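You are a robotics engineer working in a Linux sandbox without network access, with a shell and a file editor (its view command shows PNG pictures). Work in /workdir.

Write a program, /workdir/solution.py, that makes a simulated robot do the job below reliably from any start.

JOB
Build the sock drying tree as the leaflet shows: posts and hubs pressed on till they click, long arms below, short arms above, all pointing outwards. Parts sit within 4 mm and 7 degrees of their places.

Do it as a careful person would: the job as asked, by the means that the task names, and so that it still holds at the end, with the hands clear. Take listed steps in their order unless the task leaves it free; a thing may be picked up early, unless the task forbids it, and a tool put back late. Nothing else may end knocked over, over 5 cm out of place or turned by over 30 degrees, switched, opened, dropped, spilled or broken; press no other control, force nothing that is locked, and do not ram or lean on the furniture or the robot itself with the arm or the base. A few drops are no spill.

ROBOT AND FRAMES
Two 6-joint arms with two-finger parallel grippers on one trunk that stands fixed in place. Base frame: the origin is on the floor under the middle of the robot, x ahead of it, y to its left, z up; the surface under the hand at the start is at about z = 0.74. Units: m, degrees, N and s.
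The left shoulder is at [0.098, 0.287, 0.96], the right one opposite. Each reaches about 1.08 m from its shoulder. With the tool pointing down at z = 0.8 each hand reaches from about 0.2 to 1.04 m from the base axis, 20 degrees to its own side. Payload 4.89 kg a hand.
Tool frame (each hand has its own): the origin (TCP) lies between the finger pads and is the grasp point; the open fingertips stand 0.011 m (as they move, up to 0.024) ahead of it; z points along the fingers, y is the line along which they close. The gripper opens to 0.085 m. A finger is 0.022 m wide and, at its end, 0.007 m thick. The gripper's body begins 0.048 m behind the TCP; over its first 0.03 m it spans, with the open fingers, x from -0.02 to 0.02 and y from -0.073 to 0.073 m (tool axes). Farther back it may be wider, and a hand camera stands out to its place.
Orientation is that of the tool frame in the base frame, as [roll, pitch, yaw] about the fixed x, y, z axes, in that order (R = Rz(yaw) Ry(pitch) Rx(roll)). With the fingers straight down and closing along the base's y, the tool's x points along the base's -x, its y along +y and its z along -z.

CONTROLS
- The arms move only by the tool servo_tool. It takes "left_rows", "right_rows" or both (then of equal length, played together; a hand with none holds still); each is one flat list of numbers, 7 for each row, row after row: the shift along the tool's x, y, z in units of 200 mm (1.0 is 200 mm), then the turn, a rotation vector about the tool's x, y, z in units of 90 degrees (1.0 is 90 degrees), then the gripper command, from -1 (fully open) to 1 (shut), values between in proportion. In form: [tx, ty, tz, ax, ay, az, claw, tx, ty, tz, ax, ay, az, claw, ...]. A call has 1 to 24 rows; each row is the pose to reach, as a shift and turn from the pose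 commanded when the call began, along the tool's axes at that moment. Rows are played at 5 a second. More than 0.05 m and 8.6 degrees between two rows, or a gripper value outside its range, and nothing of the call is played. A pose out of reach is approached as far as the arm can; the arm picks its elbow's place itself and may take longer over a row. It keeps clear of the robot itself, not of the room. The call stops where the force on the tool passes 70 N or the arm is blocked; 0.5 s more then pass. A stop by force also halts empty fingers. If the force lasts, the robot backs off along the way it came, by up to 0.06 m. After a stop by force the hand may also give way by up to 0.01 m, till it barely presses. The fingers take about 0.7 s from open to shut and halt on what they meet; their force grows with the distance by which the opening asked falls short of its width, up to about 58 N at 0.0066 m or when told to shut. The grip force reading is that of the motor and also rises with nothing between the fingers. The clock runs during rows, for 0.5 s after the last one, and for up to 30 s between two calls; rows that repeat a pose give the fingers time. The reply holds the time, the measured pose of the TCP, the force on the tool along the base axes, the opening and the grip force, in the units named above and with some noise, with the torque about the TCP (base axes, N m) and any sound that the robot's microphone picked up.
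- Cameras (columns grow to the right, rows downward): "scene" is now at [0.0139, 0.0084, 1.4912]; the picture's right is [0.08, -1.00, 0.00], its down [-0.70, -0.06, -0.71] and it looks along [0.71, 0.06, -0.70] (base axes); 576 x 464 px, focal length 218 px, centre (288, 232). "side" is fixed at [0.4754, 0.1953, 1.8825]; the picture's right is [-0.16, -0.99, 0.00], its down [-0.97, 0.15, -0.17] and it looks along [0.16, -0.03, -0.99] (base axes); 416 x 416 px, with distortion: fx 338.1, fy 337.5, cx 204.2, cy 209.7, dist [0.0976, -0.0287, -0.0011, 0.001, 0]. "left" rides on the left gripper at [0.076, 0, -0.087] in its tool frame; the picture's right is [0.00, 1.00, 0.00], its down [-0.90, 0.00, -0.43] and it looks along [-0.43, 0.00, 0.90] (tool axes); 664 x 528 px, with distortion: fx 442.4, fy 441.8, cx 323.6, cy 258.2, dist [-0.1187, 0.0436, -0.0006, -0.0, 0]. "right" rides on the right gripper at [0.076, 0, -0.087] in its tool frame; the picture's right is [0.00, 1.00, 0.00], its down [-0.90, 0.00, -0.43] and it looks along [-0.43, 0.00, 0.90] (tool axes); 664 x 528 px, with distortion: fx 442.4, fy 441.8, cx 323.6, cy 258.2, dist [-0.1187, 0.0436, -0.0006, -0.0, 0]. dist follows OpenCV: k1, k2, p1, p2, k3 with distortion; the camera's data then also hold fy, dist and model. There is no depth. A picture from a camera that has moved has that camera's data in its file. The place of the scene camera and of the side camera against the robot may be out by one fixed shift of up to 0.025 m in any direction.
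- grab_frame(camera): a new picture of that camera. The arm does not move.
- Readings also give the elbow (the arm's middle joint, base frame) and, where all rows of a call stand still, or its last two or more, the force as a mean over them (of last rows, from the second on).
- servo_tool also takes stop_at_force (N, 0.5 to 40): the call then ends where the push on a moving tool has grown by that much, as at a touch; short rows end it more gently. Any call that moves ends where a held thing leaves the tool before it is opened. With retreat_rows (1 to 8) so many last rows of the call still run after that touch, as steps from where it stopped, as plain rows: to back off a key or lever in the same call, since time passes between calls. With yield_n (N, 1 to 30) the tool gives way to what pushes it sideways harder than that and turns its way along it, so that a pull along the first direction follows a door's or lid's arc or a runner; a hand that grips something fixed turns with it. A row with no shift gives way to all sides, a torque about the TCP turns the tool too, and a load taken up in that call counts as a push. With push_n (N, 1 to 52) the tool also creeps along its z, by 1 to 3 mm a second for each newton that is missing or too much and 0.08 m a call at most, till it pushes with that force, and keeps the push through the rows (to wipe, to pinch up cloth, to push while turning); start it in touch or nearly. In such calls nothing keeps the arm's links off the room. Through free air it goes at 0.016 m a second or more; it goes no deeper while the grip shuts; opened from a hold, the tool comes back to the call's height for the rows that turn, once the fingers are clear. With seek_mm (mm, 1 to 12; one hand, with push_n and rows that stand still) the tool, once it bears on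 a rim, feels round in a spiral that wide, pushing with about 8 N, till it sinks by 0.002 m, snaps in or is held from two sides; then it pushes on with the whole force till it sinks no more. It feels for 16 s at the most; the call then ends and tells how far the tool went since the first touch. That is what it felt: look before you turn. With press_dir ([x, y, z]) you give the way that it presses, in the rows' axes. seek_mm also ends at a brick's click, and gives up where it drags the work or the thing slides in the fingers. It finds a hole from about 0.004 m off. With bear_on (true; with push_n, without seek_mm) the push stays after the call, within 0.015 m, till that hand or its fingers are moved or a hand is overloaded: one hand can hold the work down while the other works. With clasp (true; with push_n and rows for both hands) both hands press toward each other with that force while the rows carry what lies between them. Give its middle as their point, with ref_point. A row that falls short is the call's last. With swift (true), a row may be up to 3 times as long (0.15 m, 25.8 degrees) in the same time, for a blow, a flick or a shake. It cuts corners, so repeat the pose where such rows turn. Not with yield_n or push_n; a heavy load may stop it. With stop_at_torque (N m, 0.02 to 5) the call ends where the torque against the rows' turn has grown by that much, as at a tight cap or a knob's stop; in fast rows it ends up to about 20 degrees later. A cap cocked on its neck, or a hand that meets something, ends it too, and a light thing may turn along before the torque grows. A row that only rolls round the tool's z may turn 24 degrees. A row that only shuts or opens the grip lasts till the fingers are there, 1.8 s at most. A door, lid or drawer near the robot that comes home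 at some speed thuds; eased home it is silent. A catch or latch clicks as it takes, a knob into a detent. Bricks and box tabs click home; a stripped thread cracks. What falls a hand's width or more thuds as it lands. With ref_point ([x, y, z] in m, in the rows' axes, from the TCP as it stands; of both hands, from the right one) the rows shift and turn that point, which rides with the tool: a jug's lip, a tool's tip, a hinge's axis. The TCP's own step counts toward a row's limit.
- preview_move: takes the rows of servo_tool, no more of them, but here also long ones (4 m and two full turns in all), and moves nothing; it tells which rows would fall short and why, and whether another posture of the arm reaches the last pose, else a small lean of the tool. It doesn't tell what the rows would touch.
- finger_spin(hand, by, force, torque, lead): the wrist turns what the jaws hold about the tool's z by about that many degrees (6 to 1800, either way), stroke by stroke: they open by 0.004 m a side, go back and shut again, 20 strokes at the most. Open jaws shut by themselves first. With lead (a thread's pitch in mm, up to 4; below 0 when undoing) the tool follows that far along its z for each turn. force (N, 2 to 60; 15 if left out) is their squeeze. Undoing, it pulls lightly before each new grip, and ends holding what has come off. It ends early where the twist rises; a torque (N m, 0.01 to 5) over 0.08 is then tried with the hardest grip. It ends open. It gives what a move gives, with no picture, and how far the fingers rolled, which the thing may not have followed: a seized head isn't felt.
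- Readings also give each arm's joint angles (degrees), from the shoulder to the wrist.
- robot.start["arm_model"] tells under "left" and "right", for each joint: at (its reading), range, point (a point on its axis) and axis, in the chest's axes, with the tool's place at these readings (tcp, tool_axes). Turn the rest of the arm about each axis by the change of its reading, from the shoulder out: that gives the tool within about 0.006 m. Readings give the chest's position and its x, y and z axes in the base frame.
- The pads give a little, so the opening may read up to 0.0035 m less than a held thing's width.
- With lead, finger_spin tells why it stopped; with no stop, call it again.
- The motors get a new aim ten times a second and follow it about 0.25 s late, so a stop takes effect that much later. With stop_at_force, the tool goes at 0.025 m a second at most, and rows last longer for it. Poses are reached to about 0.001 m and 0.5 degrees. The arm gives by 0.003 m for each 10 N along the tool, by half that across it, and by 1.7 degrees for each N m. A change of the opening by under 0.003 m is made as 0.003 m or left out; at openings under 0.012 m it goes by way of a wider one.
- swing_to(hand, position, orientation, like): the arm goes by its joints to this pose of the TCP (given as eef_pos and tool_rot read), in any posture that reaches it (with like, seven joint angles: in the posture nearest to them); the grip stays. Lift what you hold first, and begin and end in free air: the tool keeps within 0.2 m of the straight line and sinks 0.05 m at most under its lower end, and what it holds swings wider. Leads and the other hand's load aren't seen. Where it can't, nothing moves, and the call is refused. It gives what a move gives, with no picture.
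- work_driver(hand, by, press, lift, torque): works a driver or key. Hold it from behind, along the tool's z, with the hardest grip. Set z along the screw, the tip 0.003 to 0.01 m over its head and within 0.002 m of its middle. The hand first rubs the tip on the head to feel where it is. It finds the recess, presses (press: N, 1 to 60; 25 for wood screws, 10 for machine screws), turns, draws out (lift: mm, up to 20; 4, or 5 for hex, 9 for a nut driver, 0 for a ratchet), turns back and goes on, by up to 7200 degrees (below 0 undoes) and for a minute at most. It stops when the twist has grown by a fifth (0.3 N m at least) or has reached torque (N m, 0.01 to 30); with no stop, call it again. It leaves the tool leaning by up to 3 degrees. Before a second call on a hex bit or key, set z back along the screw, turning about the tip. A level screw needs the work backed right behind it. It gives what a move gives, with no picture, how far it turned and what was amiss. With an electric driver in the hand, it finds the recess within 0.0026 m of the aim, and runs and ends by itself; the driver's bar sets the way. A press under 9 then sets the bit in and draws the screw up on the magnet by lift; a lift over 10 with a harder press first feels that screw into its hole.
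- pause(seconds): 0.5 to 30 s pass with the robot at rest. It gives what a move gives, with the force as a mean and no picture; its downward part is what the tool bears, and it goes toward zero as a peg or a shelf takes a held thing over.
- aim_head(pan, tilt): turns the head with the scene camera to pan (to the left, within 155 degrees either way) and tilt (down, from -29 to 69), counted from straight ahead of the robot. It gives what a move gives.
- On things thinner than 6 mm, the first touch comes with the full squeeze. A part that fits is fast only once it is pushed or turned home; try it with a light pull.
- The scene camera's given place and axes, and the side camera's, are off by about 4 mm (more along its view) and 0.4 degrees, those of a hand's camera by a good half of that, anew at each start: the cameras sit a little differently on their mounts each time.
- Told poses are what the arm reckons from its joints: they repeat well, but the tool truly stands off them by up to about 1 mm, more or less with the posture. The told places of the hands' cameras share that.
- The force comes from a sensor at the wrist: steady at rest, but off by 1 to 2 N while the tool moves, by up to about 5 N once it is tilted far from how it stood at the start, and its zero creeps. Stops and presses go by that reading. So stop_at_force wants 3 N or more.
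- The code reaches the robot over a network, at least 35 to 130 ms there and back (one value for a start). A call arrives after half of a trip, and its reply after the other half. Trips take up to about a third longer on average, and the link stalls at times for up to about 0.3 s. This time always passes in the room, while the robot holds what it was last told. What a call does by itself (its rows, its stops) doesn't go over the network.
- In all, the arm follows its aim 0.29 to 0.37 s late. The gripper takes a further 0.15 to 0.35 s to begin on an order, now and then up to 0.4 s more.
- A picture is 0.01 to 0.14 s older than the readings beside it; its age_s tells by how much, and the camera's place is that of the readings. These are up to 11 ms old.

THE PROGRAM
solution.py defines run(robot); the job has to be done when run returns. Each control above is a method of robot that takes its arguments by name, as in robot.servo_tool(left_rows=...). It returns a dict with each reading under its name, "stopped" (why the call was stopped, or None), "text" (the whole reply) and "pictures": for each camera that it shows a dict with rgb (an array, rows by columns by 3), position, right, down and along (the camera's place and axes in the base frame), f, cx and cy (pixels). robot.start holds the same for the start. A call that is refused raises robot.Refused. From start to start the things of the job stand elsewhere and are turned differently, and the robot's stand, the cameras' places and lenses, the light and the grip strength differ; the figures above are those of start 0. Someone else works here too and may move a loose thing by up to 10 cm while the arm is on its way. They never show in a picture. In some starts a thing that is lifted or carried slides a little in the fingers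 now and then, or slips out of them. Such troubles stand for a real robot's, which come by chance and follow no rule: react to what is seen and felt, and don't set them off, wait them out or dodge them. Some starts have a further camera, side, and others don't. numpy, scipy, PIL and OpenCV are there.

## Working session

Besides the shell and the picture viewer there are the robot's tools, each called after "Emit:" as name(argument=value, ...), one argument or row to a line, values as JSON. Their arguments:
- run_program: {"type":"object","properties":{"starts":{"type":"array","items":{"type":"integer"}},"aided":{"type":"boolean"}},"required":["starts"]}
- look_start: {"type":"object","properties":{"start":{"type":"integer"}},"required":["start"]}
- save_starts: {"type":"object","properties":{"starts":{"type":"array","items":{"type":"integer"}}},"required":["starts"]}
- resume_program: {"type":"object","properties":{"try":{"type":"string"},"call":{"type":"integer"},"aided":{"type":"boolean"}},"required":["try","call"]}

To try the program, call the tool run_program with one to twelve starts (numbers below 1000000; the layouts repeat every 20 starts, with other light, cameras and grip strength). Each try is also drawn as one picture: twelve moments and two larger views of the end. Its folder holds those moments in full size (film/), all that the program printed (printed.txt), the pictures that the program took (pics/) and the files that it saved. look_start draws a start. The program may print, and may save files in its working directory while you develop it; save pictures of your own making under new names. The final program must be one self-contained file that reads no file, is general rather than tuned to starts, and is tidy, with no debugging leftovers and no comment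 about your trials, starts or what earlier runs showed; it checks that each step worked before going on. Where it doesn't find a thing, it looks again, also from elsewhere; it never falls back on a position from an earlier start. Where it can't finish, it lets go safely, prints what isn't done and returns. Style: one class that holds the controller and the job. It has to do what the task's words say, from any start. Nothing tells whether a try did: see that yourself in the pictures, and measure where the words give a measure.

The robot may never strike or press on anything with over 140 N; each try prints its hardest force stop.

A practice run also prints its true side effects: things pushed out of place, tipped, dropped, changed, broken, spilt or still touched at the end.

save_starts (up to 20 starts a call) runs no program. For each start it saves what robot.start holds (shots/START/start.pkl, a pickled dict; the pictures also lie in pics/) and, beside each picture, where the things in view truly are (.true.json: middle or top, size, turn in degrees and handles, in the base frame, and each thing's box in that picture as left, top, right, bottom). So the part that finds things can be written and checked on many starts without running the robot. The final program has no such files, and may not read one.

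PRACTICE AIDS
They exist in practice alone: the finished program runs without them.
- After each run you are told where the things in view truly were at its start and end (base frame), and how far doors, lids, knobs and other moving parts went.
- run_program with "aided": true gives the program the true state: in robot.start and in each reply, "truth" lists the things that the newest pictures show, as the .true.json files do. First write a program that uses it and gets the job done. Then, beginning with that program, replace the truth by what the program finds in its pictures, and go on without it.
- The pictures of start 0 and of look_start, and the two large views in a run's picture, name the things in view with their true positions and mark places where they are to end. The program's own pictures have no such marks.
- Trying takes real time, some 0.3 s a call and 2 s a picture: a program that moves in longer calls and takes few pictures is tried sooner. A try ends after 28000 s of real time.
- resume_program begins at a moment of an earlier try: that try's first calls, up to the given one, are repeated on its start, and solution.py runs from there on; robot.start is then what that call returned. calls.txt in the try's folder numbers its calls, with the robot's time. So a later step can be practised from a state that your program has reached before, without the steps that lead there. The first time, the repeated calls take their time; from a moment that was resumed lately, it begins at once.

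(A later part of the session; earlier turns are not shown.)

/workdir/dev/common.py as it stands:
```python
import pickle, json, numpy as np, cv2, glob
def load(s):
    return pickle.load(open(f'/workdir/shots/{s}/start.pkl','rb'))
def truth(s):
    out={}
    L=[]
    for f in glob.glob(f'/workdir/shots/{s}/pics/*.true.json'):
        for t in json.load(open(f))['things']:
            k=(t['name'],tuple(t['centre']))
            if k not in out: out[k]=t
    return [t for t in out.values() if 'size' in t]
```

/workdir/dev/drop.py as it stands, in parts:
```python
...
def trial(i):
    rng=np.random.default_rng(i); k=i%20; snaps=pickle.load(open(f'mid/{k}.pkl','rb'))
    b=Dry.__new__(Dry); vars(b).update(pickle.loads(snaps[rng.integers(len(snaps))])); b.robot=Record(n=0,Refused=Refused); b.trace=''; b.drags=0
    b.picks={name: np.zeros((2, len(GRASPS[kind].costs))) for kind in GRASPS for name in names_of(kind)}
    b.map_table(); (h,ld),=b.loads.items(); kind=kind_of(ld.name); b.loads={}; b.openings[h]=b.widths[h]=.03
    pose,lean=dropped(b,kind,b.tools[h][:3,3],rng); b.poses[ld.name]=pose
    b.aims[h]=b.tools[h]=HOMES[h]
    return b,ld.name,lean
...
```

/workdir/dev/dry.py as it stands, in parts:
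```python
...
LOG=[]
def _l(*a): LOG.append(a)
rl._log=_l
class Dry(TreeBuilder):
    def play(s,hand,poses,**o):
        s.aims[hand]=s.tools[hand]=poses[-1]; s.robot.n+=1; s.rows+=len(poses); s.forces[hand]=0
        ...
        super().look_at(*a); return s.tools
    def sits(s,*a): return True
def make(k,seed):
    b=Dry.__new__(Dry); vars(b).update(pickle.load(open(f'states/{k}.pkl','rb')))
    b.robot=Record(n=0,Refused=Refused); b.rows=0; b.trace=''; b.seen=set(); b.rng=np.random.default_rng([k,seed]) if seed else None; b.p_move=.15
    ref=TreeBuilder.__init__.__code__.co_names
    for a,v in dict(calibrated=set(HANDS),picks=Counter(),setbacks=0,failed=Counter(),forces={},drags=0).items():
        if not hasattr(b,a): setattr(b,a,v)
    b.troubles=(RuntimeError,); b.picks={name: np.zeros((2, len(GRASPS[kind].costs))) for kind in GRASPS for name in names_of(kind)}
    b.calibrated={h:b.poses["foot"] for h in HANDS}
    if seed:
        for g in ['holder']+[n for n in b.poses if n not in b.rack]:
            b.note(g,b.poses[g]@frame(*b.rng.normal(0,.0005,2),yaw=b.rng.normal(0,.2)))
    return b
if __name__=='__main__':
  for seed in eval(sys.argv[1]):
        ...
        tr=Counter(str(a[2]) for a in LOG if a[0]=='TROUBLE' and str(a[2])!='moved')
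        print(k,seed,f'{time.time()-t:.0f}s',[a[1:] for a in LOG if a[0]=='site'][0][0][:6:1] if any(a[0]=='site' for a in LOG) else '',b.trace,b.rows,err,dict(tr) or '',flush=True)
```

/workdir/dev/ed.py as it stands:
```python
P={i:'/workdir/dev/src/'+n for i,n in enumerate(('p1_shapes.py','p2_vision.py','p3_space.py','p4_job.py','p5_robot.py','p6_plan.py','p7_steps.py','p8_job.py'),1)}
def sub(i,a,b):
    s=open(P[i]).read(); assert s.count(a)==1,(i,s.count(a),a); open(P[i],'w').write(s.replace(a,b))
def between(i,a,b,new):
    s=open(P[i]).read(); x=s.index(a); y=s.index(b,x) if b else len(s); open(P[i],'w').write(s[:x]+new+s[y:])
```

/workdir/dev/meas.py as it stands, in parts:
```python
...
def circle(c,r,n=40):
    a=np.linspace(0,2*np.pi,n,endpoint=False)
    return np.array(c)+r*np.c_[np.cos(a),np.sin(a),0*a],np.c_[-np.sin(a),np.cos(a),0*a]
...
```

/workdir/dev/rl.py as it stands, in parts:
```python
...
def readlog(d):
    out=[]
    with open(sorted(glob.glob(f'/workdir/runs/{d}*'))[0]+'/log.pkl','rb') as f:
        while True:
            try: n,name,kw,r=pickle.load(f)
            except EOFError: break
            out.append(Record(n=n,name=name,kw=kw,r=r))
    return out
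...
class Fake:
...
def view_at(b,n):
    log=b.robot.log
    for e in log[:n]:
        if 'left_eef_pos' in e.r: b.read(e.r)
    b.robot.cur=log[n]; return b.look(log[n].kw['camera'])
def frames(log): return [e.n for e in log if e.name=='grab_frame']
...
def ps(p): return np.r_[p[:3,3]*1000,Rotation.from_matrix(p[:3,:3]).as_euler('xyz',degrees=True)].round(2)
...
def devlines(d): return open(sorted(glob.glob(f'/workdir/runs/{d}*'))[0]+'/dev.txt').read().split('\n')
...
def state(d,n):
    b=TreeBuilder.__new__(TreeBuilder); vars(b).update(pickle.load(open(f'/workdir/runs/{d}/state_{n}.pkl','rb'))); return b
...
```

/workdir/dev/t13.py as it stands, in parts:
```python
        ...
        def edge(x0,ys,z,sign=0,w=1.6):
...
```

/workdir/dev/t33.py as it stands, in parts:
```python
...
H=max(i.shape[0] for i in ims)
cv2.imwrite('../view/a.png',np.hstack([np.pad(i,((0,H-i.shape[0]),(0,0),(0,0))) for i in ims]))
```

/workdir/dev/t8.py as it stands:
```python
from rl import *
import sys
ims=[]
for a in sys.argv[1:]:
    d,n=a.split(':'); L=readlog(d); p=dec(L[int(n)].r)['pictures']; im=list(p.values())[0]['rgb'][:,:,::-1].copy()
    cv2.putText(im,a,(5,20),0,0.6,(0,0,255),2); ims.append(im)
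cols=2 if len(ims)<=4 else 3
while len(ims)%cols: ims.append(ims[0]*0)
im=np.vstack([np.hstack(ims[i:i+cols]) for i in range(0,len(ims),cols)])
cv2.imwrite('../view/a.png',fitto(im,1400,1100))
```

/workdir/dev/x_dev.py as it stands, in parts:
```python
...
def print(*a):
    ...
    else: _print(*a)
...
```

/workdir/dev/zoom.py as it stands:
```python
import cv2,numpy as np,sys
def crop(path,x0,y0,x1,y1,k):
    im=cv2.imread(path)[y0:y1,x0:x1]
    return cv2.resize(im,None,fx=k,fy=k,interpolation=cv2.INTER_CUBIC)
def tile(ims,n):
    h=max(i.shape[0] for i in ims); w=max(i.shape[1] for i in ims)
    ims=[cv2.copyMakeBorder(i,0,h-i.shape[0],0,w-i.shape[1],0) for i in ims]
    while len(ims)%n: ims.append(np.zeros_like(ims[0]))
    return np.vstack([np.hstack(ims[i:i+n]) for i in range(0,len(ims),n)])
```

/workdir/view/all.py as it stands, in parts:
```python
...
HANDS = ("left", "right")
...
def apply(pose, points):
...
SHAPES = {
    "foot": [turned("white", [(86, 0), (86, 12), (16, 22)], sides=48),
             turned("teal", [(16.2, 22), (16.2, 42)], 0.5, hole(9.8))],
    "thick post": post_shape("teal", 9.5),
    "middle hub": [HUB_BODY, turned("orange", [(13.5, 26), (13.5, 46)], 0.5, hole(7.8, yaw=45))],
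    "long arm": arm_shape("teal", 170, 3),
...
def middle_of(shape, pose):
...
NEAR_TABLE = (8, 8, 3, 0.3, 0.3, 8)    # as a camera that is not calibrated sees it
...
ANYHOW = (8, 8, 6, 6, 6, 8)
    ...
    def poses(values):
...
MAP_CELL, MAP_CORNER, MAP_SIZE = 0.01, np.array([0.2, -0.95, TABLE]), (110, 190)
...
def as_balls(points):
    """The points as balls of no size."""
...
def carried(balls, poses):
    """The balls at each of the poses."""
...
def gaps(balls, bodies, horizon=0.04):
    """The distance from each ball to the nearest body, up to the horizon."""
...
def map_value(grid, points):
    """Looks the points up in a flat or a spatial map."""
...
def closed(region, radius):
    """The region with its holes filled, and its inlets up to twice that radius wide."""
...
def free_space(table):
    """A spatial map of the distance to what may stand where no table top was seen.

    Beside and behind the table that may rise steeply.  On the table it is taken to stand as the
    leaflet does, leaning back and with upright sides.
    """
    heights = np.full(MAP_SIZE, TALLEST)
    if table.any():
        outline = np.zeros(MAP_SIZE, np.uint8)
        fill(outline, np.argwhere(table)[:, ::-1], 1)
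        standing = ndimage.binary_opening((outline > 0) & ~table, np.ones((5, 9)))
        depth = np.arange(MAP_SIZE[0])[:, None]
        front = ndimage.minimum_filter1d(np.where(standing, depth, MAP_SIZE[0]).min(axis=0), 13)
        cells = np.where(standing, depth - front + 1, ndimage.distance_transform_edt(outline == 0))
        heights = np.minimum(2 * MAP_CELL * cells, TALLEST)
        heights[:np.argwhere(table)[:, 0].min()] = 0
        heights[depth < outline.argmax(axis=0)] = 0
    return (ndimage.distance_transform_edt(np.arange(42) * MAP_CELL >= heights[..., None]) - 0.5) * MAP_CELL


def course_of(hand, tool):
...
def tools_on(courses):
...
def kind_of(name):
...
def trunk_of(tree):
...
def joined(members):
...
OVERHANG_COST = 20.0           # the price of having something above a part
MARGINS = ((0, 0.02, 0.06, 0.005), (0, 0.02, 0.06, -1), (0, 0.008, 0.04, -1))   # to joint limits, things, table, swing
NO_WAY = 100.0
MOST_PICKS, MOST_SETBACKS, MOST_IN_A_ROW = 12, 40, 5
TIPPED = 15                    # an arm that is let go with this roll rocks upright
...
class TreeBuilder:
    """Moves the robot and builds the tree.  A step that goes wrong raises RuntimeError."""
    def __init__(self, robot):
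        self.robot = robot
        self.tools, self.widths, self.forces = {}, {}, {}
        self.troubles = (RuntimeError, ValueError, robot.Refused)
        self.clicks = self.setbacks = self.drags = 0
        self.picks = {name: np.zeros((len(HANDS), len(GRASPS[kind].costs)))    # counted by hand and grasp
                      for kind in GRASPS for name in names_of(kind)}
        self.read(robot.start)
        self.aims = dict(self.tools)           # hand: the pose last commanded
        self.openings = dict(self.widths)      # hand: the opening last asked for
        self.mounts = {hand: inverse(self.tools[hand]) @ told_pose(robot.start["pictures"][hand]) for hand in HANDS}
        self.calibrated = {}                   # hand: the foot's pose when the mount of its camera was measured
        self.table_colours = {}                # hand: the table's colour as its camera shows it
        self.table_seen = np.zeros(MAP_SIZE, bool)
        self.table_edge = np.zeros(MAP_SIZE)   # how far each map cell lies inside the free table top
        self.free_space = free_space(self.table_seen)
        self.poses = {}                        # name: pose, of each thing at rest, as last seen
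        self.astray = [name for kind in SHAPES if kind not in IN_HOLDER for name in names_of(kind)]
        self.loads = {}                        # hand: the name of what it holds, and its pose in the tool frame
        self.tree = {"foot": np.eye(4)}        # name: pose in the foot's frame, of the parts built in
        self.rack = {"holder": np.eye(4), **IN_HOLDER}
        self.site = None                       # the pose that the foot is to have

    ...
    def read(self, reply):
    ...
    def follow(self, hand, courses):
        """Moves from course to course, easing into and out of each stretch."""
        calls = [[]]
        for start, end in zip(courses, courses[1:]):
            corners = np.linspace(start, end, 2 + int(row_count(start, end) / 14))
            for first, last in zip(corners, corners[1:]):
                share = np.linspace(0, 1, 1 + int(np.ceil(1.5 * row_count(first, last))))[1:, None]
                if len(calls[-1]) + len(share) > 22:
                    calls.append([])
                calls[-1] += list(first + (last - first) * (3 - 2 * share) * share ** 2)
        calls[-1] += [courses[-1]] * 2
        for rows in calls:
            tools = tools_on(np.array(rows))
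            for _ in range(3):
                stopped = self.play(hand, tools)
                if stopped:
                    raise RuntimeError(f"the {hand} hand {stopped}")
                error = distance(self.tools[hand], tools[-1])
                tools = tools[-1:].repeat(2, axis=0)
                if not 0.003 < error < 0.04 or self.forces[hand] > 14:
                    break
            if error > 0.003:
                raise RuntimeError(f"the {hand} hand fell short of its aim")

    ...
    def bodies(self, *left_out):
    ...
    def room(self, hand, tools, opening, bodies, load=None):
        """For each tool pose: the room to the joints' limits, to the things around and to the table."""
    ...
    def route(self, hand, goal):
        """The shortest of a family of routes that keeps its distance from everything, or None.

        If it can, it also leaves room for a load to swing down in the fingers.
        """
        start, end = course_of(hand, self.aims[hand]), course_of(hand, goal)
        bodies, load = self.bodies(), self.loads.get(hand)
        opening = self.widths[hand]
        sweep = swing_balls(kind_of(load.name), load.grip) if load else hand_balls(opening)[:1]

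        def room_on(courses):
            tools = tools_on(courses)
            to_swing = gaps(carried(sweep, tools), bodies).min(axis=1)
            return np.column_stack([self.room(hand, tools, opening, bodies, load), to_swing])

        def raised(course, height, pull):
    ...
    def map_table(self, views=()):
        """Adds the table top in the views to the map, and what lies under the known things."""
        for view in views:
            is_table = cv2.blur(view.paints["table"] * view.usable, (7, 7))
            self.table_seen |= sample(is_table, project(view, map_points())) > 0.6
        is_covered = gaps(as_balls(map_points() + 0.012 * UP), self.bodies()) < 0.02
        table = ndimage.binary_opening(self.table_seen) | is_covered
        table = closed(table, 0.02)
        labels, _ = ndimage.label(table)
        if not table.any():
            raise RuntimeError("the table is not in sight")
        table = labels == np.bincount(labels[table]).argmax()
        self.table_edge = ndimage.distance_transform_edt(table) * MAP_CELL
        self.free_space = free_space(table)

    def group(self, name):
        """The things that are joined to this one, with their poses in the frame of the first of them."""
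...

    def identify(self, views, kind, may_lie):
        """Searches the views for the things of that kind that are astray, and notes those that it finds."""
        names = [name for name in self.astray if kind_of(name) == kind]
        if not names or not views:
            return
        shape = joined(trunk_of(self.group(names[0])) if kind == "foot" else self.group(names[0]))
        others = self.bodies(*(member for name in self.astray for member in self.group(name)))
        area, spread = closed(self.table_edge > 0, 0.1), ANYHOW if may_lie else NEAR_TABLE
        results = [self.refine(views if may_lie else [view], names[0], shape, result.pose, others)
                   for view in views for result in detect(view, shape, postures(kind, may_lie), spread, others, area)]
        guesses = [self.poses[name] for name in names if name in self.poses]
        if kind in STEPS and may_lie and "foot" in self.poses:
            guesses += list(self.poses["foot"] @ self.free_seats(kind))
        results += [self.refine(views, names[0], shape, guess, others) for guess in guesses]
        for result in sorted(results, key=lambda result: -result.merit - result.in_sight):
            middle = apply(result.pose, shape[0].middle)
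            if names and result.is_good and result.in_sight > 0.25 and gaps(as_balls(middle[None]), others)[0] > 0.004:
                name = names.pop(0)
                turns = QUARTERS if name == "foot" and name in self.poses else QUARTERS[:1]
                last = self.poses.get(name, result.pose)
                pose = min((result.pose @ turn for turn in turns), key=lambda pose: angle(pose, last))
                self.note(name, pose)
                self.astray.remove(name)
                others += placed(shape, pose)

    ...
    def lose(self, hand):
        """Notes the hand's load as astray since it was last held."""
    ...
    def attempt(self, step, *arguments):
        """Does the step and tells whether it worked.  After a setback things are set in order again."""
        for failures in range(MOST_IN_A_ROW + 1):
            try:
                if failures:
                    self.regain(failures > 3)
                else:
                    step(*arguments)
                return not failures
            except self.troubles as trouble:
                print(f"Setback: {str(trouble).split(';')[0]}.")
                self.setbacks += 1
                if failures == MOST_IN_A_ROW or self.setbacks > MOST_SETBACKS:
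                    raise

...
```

View /workdir/view/a.png

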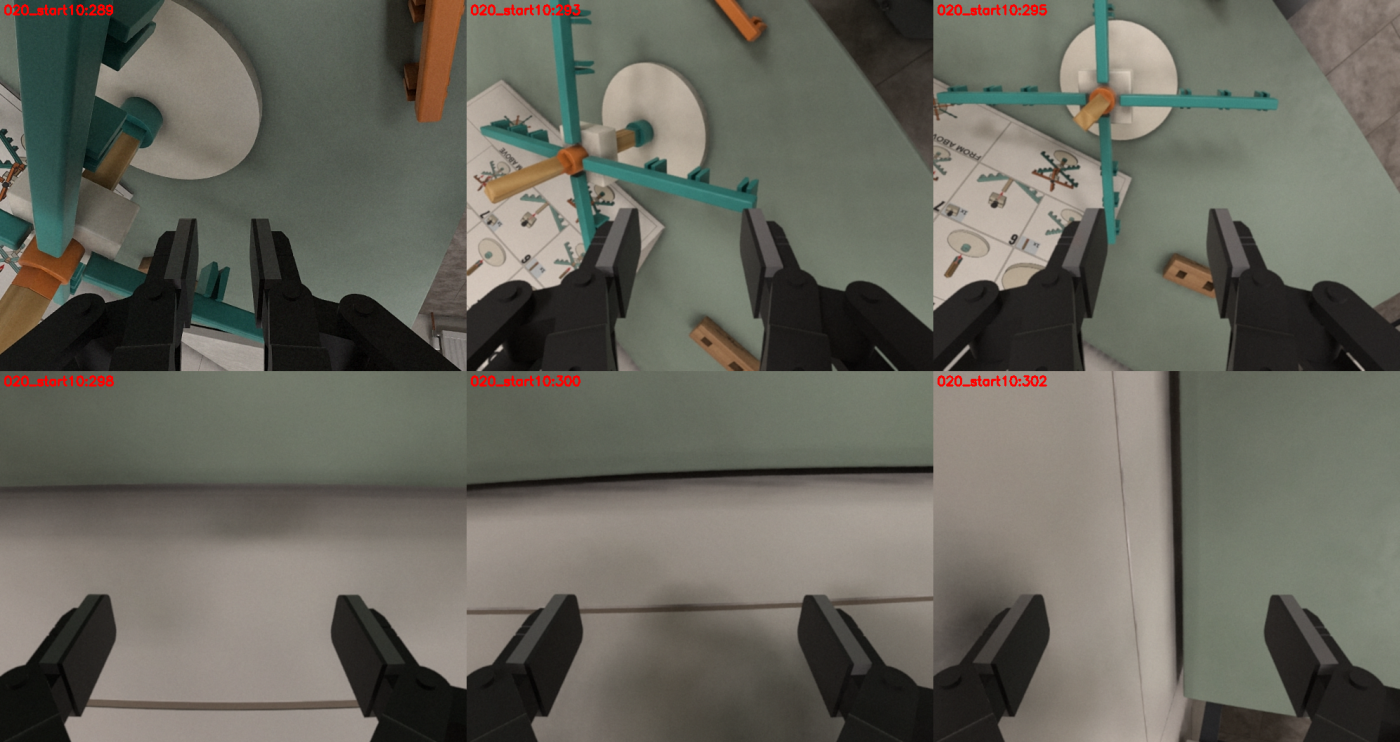

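```bash
cd /workdir/dev; cat > t42.py <<'E'
from rl import *
ims=[]
def draw(b,label):
    im=np.zeros((*MAP_SIZE,3),np.uint8); h=(b.free_space<0).sum(2)
    im[...,2]=np.clip(h*6,0,255); im[...,1]=(b.table_edge>0)*90+b.table_seen*60
    for n,p in b.poses.items():
        c=((middle_of(SHAPES[kind_of(n)],p)-MAP_CORNER)/MAP_CELL).astype(int); cv2.circle(im,(int(c[1]),int(c[0])),1,(255,255,255),-1)
    im=cv2.resize(im[::-1,::-1],None,fx=1.8,fy=1.8,interpolation=cv2.INTER_NEAREST); cv2.putText(im,label,(3,190),0,.45,(255,255,0),1); ims.append(im)
    x=np.argwhere(b.table_edge>0)[:,0]*MAP_CELL+.2; return x.min().round(2),x.max().round(2)
if __name__=='__main__':
  for a in sys.argv[1:]:
    if ':' in a: b=state(*a.split(':'))
    else:
        b=TreeBuilder.__new__(TreeBuilder); vars(b).update(pickle.load(open(f'states/{a}.pkl','rb'))); b.map_table()
    print(a,draw(b,a),end='; ')
  while len(ims)%4: ims.append(ims[0]*0)
  cv2.imwrite('../view/a.png',np.vstack([np.hstack(ims[i:i+4]) for i in range(0,len(ims),4)]))
E
python t42.py 020_start10:284 020_start10:303 020_start14:154 020_start14:428 020_start8:136 020_start8:414 020_start5:292 020_start5:395 020_start12:303 020_start12:495 2 4 7 9 11 13 15 16 18 19
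```

```text
020_start10:284 (np.float64(0.32), np.float64(1.02)); 020_start10:303 (np.float64(0.32), np.float64(1.02)); 020_start14:154 (np.float64(0.41), np.float64(1.12)); 020_start14:428 (np.float64(0.41), np.float64(1.13)); 020_start8:136 (np.float64(0.51), np.float64(1.22)); 020_start8:414 (np.float64(0.5), np.float64(1.23)); 020_start5:292 (np.float64(0.51), np.float64(1.22)); Traceback (most recent call last):
  File "/workdir/dev/t42.py", line 12, in <module>
    if ':' in a: b=state(*a.split(':'))
                   ~~~~~^^^^^^^^^^^^^^^
  File "/workdir/dev/rl.py", line 74, in state
    b=TreeBuilder.__new__(TreeBuilder); vars(b).update(pickle.load(open(f'/workdir/runs/{d}/state_{n}.pkl','rb'))); return b
                                                                   ~~~~^^^^^^^^^^^^^^^^^^^^^^^^^^^^^^^^^^^^^^^^^
FileNotFoundError: [Errno 2] No such file or directory: '/workdir/runs/020_start5/state_395.pkl'
```

View /workdir/view/a.png

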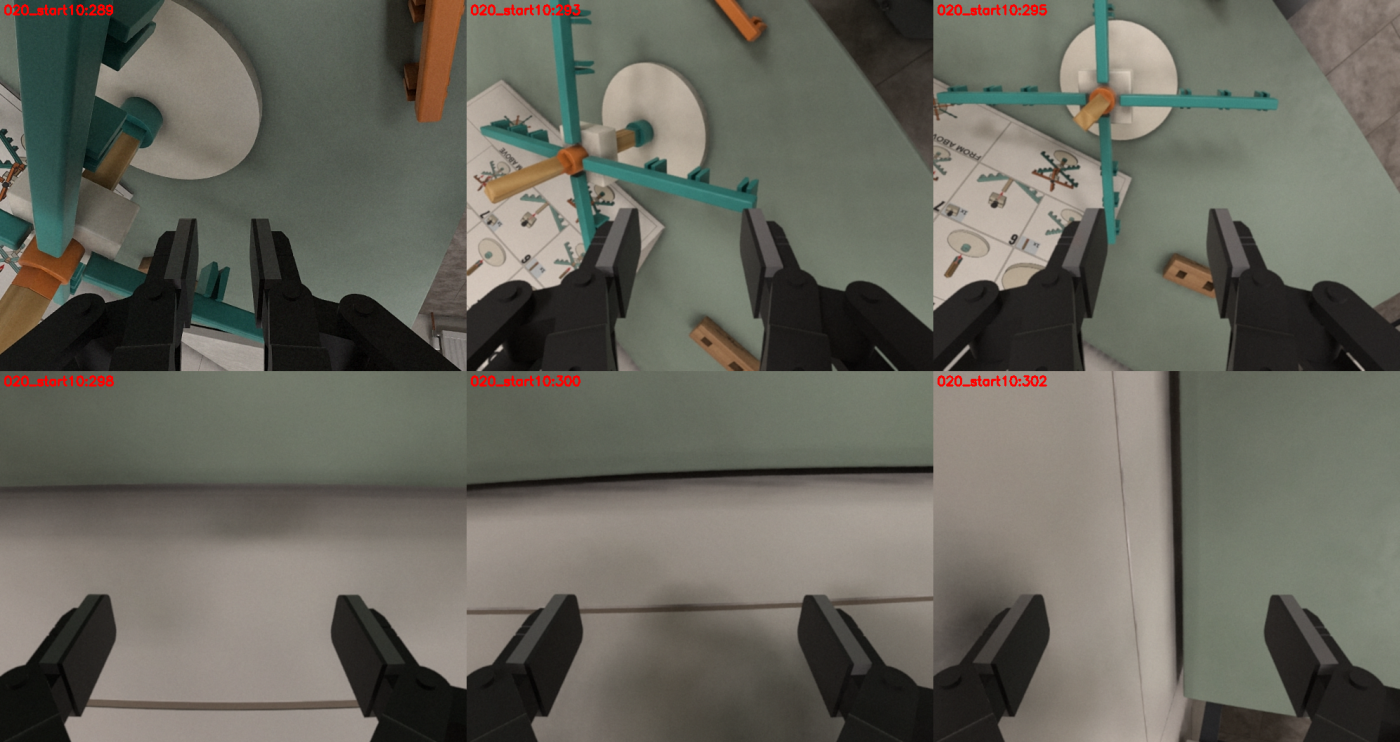

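```bash
cd /workdir/dev; python t42.py 020_start10:284 020_start10:303 020_start14:154 020_start14:428 020_start8:136 020_start8:414 020_start5:292 020_start5:391 020_start12:303 020_start12:441 2 4 7 9 11 13 15 16 18 19 | sed 's/np.float64//g'
```

```text
020_start10:284 ((0.32), (1.02)); 020_start10:303 ((0.32), (1.02)); 020_start14:154 ((0.41), (1.12)); 020_start14:428 ((0.41), (1.13)); 020_start8:136 ((0.51), (1.22)); 020_start8:414 ((0.5), (1.23)); 020_start5:292 ((0.51), (1.22)); 020_start5:391 ((0.51), (1.25)); 020_start12:303 ((0.51), (1.23)); 020_start12:441 ((0.51), (1.29)); 2 ((0.36), (1.07)); 4 ((0.35), (1.07)); 7 ((0.41), (1.13)); 9 ((0.36), (1.07)); 11 ((0.41), (1.12)); 13 ((0.51), (1.22)); 15 ((0.51), (1.23)); 16 ((0.45), (1.16)); 18 ((0.36), (1.07)); 19 ((0.45), (1.17)); 
```

View /workdir/view/a.png

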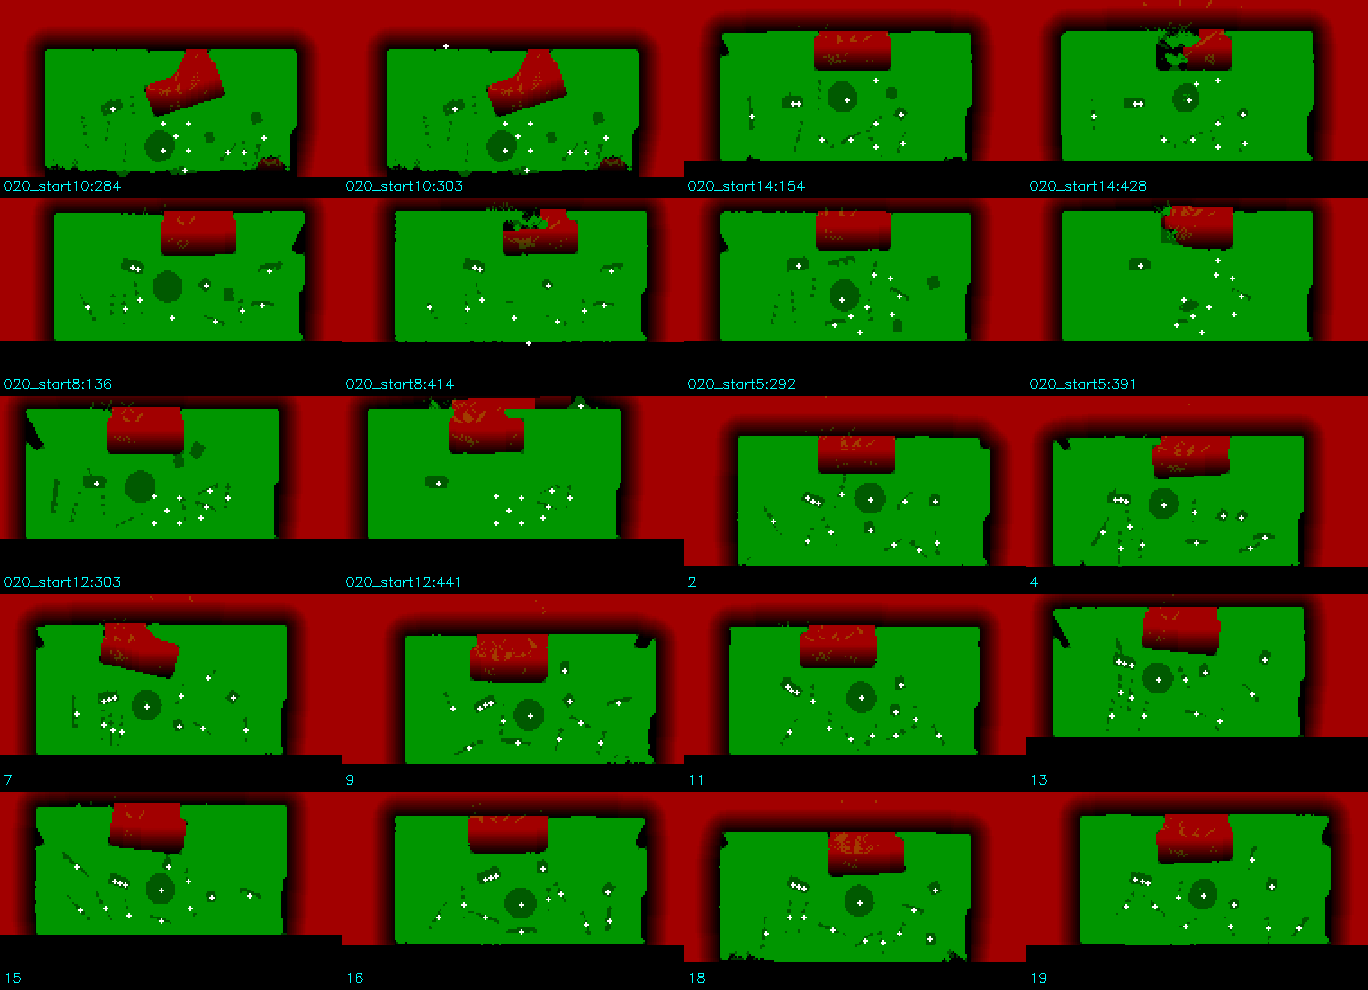

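```bash
cd /workdir/dev; python - <<'E'
from ed import *
sub(3,'''    Beside and behind the table that may rise steeply.  On the table it is taken to stand as the
    leaflet does, leaning back and with upright sides.
''','''    Behind the table that may be a wall, and beside it it may rise steeply.  On the table it is
    taken to stand as the leaflet does, leaning back and with upright sides.
''')
sub(3,'''        heights[depth < outline.argmax(axis=0)] = 0
''','''        heights[depth < outline.argmax(axis=0)] = 0
        widths = table.sum(axis=1)
        heights[np.flatnonzero(widths > widths.max() / 3)[-1] + 1:] = np.inf
''')
E
cat > t43.py <<'E'
# replay searches after troubles: candidates with merit against the truth
from rl import *
import rl
d=sys.argv[1]; L=readlog(d); lines=devlines(d)
tr=[int(l.split()[1]) for l in lines if l.startswith('TROUBLE')]
ids=[(int(m[1]),m[2]) for l in lines if (m:=re.match(r'\s*\[(\d+)\] identify ([a-z ]+\d?) \[',l))]
b0=state(d,tr[0])
for n in tr[:int(sys.argv[2]) if len(sys.argv)>2 else 99]:
    nxt=[(m,name) for m,name in ids if m>n and not any(n<t<m for t in tr)]
    if not nxt or not os.path.exists(f'/workdir/runs/{d}/state_{n}.pkl'): continue
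    m,name=nxt[0]; name=name.strip(); b=state(d,n); b.robot=Fake(L); b.table_edge=b0.table_edge; kind=kind_of(name)
    for h in list(b.loads): b.lose(h)
    if name not in b.astray: b.astray.append(name)
    fr=[k for k in frames(L) if n<k<=m]; fr=fr[-3:] if len(fr)<=4 else fr[3:][-8:]
    views=[view_at(b,k) for k in fr]; out=[]
    def refine(*a):
        r=TreeBuilder.refine(b,*a); out.append(r); return r
    b.refine=refine; b.identify(views,kind,True)
    T=[np.array(t['centre']) for e in L[n:m+8] for t in e.r.get('truth') or [] if t['name']==kind]
    print(d,n,m,name,len(views)); seen=[]
    for r in sorted(out,key=lambda r:-r.merit):
        c=middle_of(SHAPES[kind],r.pose)
        if r.is_good and r.in_sight>.25 and all(np.linalg.norm(c-s)>.01 for s in seen):
            seen.append(c); e=min([np.linalg.norm(c-t) for t in T],default=9)
            print('   ','TRUE ' if e<.025 else 'false',f'{e:.3f}',c.round(3),f'sc {r.score:.2f} f {r.found:.2f} v {r.in_sight:.2f} sup {r.support:.0f} edge {map_value(b.table_edge,[c])[0]:.3f}')
E
(for d in 020_start10 020_start12 020_start0 020_start1 020_start3; do timeout 250 python t43.py $d 5; done > /tmp/a.txt 2>&1 & for d in 020_start5 020_start6 020_start17; do timeout 300 python t43.py $d 8; done > /tmp/b.txt 2>&1; wait); cat /tmp/a.txt /tmp/b.txt
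```

```text
020_start10 145 155 long arm 2 3
    TRUE  0.000 [0.684 0.214 0.757] sc 0.92 f 0.89 v 1.00 sup 537 edge 0.107
020_start10 284 295 knob hub 3
    false 0.964 [1.047 0.372 0.77 ] sc 0.82 f 0.54 v 0.33 sup 15 edge 0.000
020_start12 303 333 knob hub 8
    false 0.547 [1.243 0.618 0.764] sc 0.88 f 0.79 v 0.41 sup 14 edge 0.000
    false 0.616 [1.239 0.701 0.764] sc 0.83 f 0.62 v 0.84 sup 13 edge 0.000
    false 0.617 [ 1.242 -0.375  0.763] sc 0.69 f 0.62 v 0.78 sup 59 edge 0.000
    false 0.173 [1.01  0.321 0.765] sc 0.75 f 0.52 v 1.00 sup 166 edge 0.000
    false 0.667 [ 1.244 -0.431  0.764] sc 0.70 f 0.49 v 1.00 sup 77 edge 0.000
020_start12 333 351 knob hub 5
    false 0.745 [0.573 0.811 0.763] sc 0.57 f 0.49 v 0.92 sup 31 edge 0.000
020_start12 351 369 knob hub 5
020_start12 369 387 knob hub 5
    false 0.804 [ 1.086 -0.628  0.754] sc 0.66 f 0.50 v 0.71 sup 54 edge 0.000
020_start12 387 405 knob hub 5
    false 0.674 [1.052 0.828 0.77 ] sc 0.63 f 0.53 v 0.52 sup 29 edge 0.000
    false 0.747 [0.57  0.812 0.763] sc 0.57 f 0.47 v 0.88 sup 30 edge 0.000
020_start0 50 62 middle hub 3
    TRUE  0.001 [ 0.9   -0.002  0.763] sc 0.89 f 0.98 v 1.00 sup 895 edge 0.120
020_start0 281 288 thin post 2
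    TRUE  0.007 [ 0.646 -0.027  0.747] sc 0.85 f 0.62 v 1.00 sup 109 edge 0.146
020_start0 390 401 short arm 1 3
    TRUE  0.001 [0.566 0.312 0.751] sc 0.87 f 0.70 v 1.00 sup 186 edge 0.066
020_start1 196 207 long arm 3 3
    TRUE  0.000 [0.472 0.031 0.757] sc 0.98 f 0.96 v 1.00 sup 532 edge 0.072
020_start1 350 361 short arm 1 3
    TRUE  0.000 [0.608 0.242 0.757] sc 0.83 f 0.96 v 1.00 sup 375 edge 0.208
020_start3 125 135 long arm 1 3
    TRUE  0.001 [0.527 0.121 0.751] sc 0.94 f 0.64 v 0.82 sup 292 edge 0.177
020_start3 366 374 short arm 2 2
    TRUE  0.000 [ 0.779 -0.     0.751] sc 0.87 f 0.83 v 1.00 sup 200 edge 0.071
020_start5 140 146 middle hub 2
    TRUE  0.001 [ 0.565 -0.152  0.763] sc 0.87 f 0.98 v 0.93 sup 548 edge 0.065
020_start5 292 324 knob hub 8
    false 0.068 [ 1.035 -0.173  0.764] sc 0.80 f 0.50 v 1.00 sup 109 edge 0.000
    false 0.902 [0.995 0.777 0.763] sc 0.53 f 0.46 v 0.95 sup 56 edge 0.000
020_start5 333 338 knob hub 2
    false 0.454 [ 1.243 -0.47   0.764] sc 0.74 f 0.51 v 0.56 sup 16 edge 0.000
020_start5 338 356 knob hub 5
    false 0.456 [ 1.242 -0.473  0.764] sc 0.68 f 0.74 v 0.57 sup 56 edge 0.000
    TRUE  0.003 [ 0.953 -0.116  0.764] sc 0.75 f 0.57 v 0.90 sup 245 edge 0.060
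020_start5 356 374 knob hub 5
    false 0.304 [1.063 0.164 0.776] sc 0.87 f 0.66 v 0.97 sup 84 edge 0.000
    false 0.177 [1.043 0.034 0.764] sc 0.71 f 0.52 v 1.00 sup 133 edge 0.000
    false 0.460 [ 1.238 -0.48   0.765] sc 0.69 f 0.50 v 1.00 sup 58 edge 0.000
020_start5 380 386 knob hub 2
    TRUE  0.001 [ 0.953 -0.118  0.764] sc 0.70 f 0.88 v 0.98 sup 115 edge 0.060
020_start5 391 395 short arm 4 2
    TRUE  0.001 [ 0.857 -0.26   0.757] sc 0.89 f 0.96 v 0.96 sup 162 edge 0.173
    TRUE  0.001 [ 0.897 -0.199  0.757] sc 0.83 f 0.86 v 0.98 sup 221 edge 0.115
020_start5 510 514 short arm 2 2
    TRUE  0.001 [ 0.903 -0.19   0.757] sc 0.86 f 0.91 v 1.00 sup 290 edge 0.107
020_start6 191 201 long arm 4 3
    TRUE  0.000 [0.629 0.206 0.751] sc 0.95 f 0.68 v 1.00 sup 406 edge 0.129
020_start6 328 335 knob hub 2
    TRUE  0.002 [0.911 0.093 0.766] sc 0.79 f 0.97 v 0.37 sup 138 edge 0.104
    false 0.118 [1.028 0.077 0.764] sc 0.83 f 0.76 v 0.49 sup 41 edge 0.000
020_start6 382 386 short arm 3 2
    TRUE  0.001 [ 0.621 -0.65   0.757] sc 0.85 f 0.97 v 1.00 sup 278 edge 0.120
020_start6 441 454 short arm 1 3
    TRUE  0.001 [ 0.718 -0.453  0.751] sc 0.85 f 0.93 v 1.00 sup 261 edge 0.218
020_start6 482 493 short arm 1 3
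    TRUE  0.000 [0.574 0.102 0.751] sc 0.91 f 0.82 v 1.00 sup 422 edge 0.074
020_start17 211 225 long arm 1 3
    TRUE  0.001 [0.885 0.154 0.751] sc 0.95 f 0.80 v 1.00 sup 514 edge 0.085
020_start17 390 403 short arm 4 3
    TRUE  0.001 [ 0.662 -0.181  0.757] sc 0.82 f 0.65 v 1.00 sup 265 edge 0.212
020_start17 436 488 short arm 3 8
```

```bash
cd /workdir/dev; python - <<'E'
from ed import *
between(5,'''    def identify(self, views, kind, may_lie):''','''        results = [self.refine(views if may_lie''','''    def identify(self, views, kind, may_lie):
        """Searches the views for the things of that kind that are astray, and notes those that it finds over the table."""
        names = [name for name in self.astray if kind_of(name) == kind]
        if not names or not views:
            return
        shape = joined(trunk_of(self.group(names[0])) if kind == "foot" else self.group(names[0]))
        others = self.bodies(*(member for name in self.astray for member in self.group(name)))
        area, spread = (self.table_edge > 0, ANYHOW) if may_lie else (closed(self.table_edge > 0, 0.1), NEAR_TABLE)
''')
sub(5,'''        """Searches the views for the things of that kind that are astray, and notes those that it finds over the table."""''',
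'''        """Searches the views for things of that kind that are astray, and notes those that it finds over the table."""''')
sub(5,'''            middle = apply(result.pose, shape[0].middle)
            if names and result.is_good and result.in_sight > 0.25 and gaps(as_balls(middle[None]), others)[0] > 0.004:
''','''            middle = as_balls(apply(result.pose, [shape[0].middle]))
            has_room = map_value(area, middle)[0] and gaps(middle, others)[0] > 0.004
            if names and result.is_good and result.in_sight > 0.25 and has_room:
''')
sub(5,'''        """Adds the table top in the views to the map, and what lies under the known things."""
''','''        """Adds the table top in the views to the map, and what lies under the known things, till the work begins."""
        if self.calibrated:
            return
''')
sub(5,'''        self.clicks = self.setbacks = self.drags = 0''','''        self.clicks = self.setbacks = self.knocks = self.drags = 0''')
sub(5,'''                if stopped:
                    raise RuntimeError(f"the {hand} hand {stopped}")
''','''                if stopped:
                    self.knocks += "force" in stopped or "blocked" in stopped
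                    raise RuntimeError(f"the {hand} hand {stopped}")
''')
sub(8,'''                if failures == MOST_IN_A_ROW or self.setbacks > MOST_SETBACKS:''','''                if failures == MOST_IN_A_ROW or self.setbacks > MOST_SETBACKS or self.knocks > MOST_KNOCKS:''')
sub(4,'''MOST_PICKS, MOST_SETBACKS, MOST_IN_A_ROW = 12, 40, 5''','''MOST_PICKS, MOST_SETBACKS, MOST_IN_A_ROW, MOST_KNOCKS = 12, 40, 5, 1''')
s=open('dry.py').read()
s=s.replace("drags=0)","drags=0,knocks=0)").replace('''    b.calibrated={h:b.poses["foot"] for h in HANDS}''','''    b.calibrated={}; b.map_table(); b.calibrated={h:b.poses["foot"] for h in HANDS}''')
s=s.replace("rl._log=_l\n","rl._log=_l\nrl.print=lambda m:LOG.append(('TROUBLE',0,m[9:-1]))\n")
s=s.replace("    def sits(s,*a): return True\n","""    def sits(s,*a): return True
    def choose_site(s):
        r=super().choose_site(); LOG.append(('site',ps(r).round(0).tolist(),map_value(s.table_edge,[r[:3,3]])[0].round(2))); return r
    def follow(s,hand,courses):
        if hand in s.loads:
            ld=s.loads[hand]; p=np.vstack([np.linspace(a,b,12) for a,b in zip(courses,courses[1:])])
            e=map_value(s.table_edge,[middle_of(SHAPES[kind_of(ld.name)],t@ld.grip) for t in tools_on(p)]); LOG.append(('edge',ld.name,e[0],e.min(),e[-1]))
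        super().follow(hand,courses)
""")
s=s.replace("""[a[1:] for a in LOG if a[0]=='site'][0][0][:6:1] if any(a[0]=='site' for a in LOG) else '',""","""[a[1:] for a in LOG if a[0]=='site'][:1],""").replace("dict(tr) or '',flush","dict(tr) or '',[(a[1][0]+a[1][-1],*np.round(a[2:],2).tolist()) for a in LOG if a[0]=='edge' and a[3]<min(.06,a[2]-.015,a[4]-.015)],flush")
open('dry.py','w').write(s)
s=open('drop.py').read()
s=s.replace("b.drags=0","b.drags=b.knocks=0").replace("b.map_table();","c=b.calibrated; b.calibrated={}; b.map_table(); b.calibrated=c;")
open('drop.py','w').write(s)
E
awk 'length>120{print FILENAME":"FNR": "length}' src/*; grep -h "stopped=" ../runs/0*/dev.txt | sed 's/.*stopped=//; s/[0-9][0-9.]*/N/g; s/(.* hand)//' | cut -c1-90 | sort | uniq -c
timeout 400 python dry.py "[0]" 0 1 2 3 4 5 6 7 8 9 > /tmp/a.txt 2>&1 & timeout 400 python dry.py "[0]" 10 11 12 13 14 15 16 17 18 19 > /tmp/b.txt 2>&1; wait; cat /tmp/a.txt /tmp/b.txt | sed 's/np.float64//g; s/, 740.0, -*0.0, -*0.0//'| cut -c1-220
```

```text
    129  heard=snap
      9  heard=thud
      5  heard=thud, thud
      2  heard=thud, thud, thud
      1  heard=thud, thud, thud, thud
    527 stopped in row N : the force on the tool changed by as much as was asked; the commanded po
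      4 stopped in row N : the force on the tool passed its limit at N N (the readings are from af
     19 stopped in row N : the held thing left the tool; the commanded pose is now the measured on
0 0 24s [([640.0, 100.0, 45.0], (0.14))] llllLlllLlrrrrr 1353   [('l1', 0.11, 0.03, 0.23)]
1 0 30s [([615.0, 100.0, 45.0], (0.22))] lllllrlllrrrrR 1462   [('l1', 0.16, 0.0, 0.13)]
2 0 4s [([715.0, -75.0, 30.0], (0.15))] lllrllllrrrrr 1339   [('s1', 0.13, 0.05, 0.12)]
3 0 14s [([657.0, 114.0, 28.0], (0.19))] lllllLlLlrlrll 1330   []
4 0 24s [([715.0, 150.0, 15.0], (0.13))] llllllrlllrlLl 1299   [('s2', 0.11, 0.01, 0.21)]
5 0 30s [([640.0, 25.0, 30.0], (0.14))] lrllllllllrRrRr 1375   [('mb', 0.09, 0.04, 0.17)]
6 0 21s [([615.0, -150.0, 45.0], (0.12))] lrrlrrLlllrRrrr 1426   [('l3', 0.13, 0.0, 0.03)]
7 0 19s [([590.0, 125.0, 60.0], (0.19))] lllllrllrrrrr 1282   []
8 0 9s [([640.0, -0.0, 30.0], (0.14))] llrlllllrrrrr 1410   [('l4', 0.18, 0.0, 0.03)]
9 0 12s [([665.0, -100.0, 45.0], (0.14))] llrllrrlrrrrr 1423   []
10 0 11s [([540.0, -25.0, 45.0], (0.13))] rllllllrlrrrRl 1317   [('l4', 0.09, 0.04, 0.08), ('s1', 0.09, 0.02, 0.11), ('s3', 0.12, 0.04, 0.1)]
11 0 7s [([715.0, -0.0, 0.0], (0.17))] rllllllllrrRlr 1363   [('l2', 0.13, 0.05, 0.18), ('s4', 0.11, 0.0, 0.1)]
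12 0 32s [([665.0, 25.0, 45.0], (0.17))] rrlllRlllllRrrRr 1501   [('l4', 0.17, 0.01, 0.08)]
13 0 34s [([690.0, 100.0, 60.0], (0.19))] lllllrLlrllrrLrL 1712   [('s4', 0.08, 0.03, 0.19)]
14 0 9s [([740.0, 50.0, 75.0], (0.17))] rllrlllRlrllll 1542   [('l1', 0.13, 0.05, 0.14)]
15 0 30s [([640.0, 125.0, 60.0], (0.14))] lllllLllLllrrrLr 1524   [('s1', 0.09, 0.03, 0.08), ('s1', 0.08, 0.03, 0.23)]
16 0 31s [([590.0, 175.0, 15.0], (0.14))] llllrLlLllrrlrr 1465   []
17 0 10s [([715.0, 50.0, 30.0], (0.25))] lllllllllrlrrL 1276   []
18 0 4s [([715.0, -25.0, 15.0], (0.12))] llrlllllrllrr 1392   []
19 0 16s [([740.0, -75.0, 45.0], (0.17))] lllllllrlrRrrr 1444   []
```

```bash
cd /workdir/dev; python - <<'E'
from ed import *
sub(5,'''self.knocks += "force" in stopped or "blocked" in stopped''','''self.knocks += "left the tool" not in stopped''')
sub(5,'''        If it can, it also leaves room for a load to swing down in the fingers.
''','''        If it can, it also keeps a load over the table and leaves it room to swing down in the fingers.
''')
sub(5,'''            return np.column_stack([self.room(hand, tools, opening, bodies, load), to_swing])
''','''            to_edge = map_value(self.table_edge, carried(sweep, tools).mean(axis=1)) + (load is None)
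            return np.column_stack([self.room(hand, tools, opening, bodies, load), to_swing, to_edge])
''')
sub(4,'''MARGINS = ((0, 0.02, 0.06, 0.005), (0, 0.02, 0.06, -1), (0, 0.008, 0.04, -1))   # to joint limits, things, table, swing
''','''# The room that a route should leave, best first: to joint limits, things and table, for a swing, to the table's edge.
MARGINS = ((0, 0.02, 0.06, 0.005, 0.07), (0, 0.02, 0.06, 0.005, -1), (0, 0.02, 0.06, -1, -1), (0, 0.008, 0.04, -1, -1))
''')
E
awk 'length>120{print FILENAME":"FNR": "length}' src/*
timeout 500 python dry.py "[0]" 0 1 2 3 4 5 6 7 8 9 > /tmp/a.txt 2>&1 & timeout 500 python dry.py "[0]" 10 11 12 13 14 15 16 17 18 19 > /tmp/b.txt 2>&1; wait; cat /tmp/a.txt /tmp/b.txt | sed 's/np.float64//g; s/\[(\[.*))\]//'| cut -c1-220; grep grab ../runs/020_start14/calls.txt | awk '$1>154 && $1<185 {printf "%s ", $1}'; python t8.py $(grep grab ../runs/020_start14/calls.txt | awk '$1>154 {print "020_start14:"$1}' | head -4)
```

```text
0 0 28s  llllLlllLlrrrrr 1357   []
1 0 33s  lllllrlllrrrrR 1465   []
2 0 4s  lllrllllrrrrr 1342   [('s1', 0.13, 0.05, 0.12)]
3 0 17s  lllllLlLlrlrll 1335   []
4 0 26s  llllllrlllrlLl 1302   []
5 0 31s  lrllllllllrRrRr 1375   []
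6 0 24s  lrrlrrLlllrRrrr 1426   [('l3', 0.13, 0.0, 0.03)]
7 0 22s  lllllrllrrrrr 1282   []
8 0 10s  llrlllllrrrrr 1416   []
9 0 18s  llrllrrlrrrrr 1423   []
10 0 13s  rllllllrlrrrRl 1334   [('l4', 0.09, 0.04, 0.08)]
11 0 8s  rllllllllrrRlr 1363   [('l2', 0.13, 0.05, 0.18)]
12 0 33s  rrlllRlllllRrrRr 1504   []
13 0 38s  lllllrLlrllrrLrL 1712   [('s4', 0.08, 0.03, 0.19)]
14 0 12s  rllrlllRlrllll 1542   [('l1', 0.13, 0.05, 0.14)]
15 0 34s  lllllLllLllrrrLr 1524   [('s1', 0.08, 0.03, 0.23)]
16 0 32s  llllrLlLllrrlrr 1465   []
17 0 12s  lllllllllrlrrL 1276   []
18 0 6s  llrlllllrllrr 1392   []
19 0 18s  lllllllrlrRrrr 1444   []
161 163 166 170 172 174 177 179 181 183 
```

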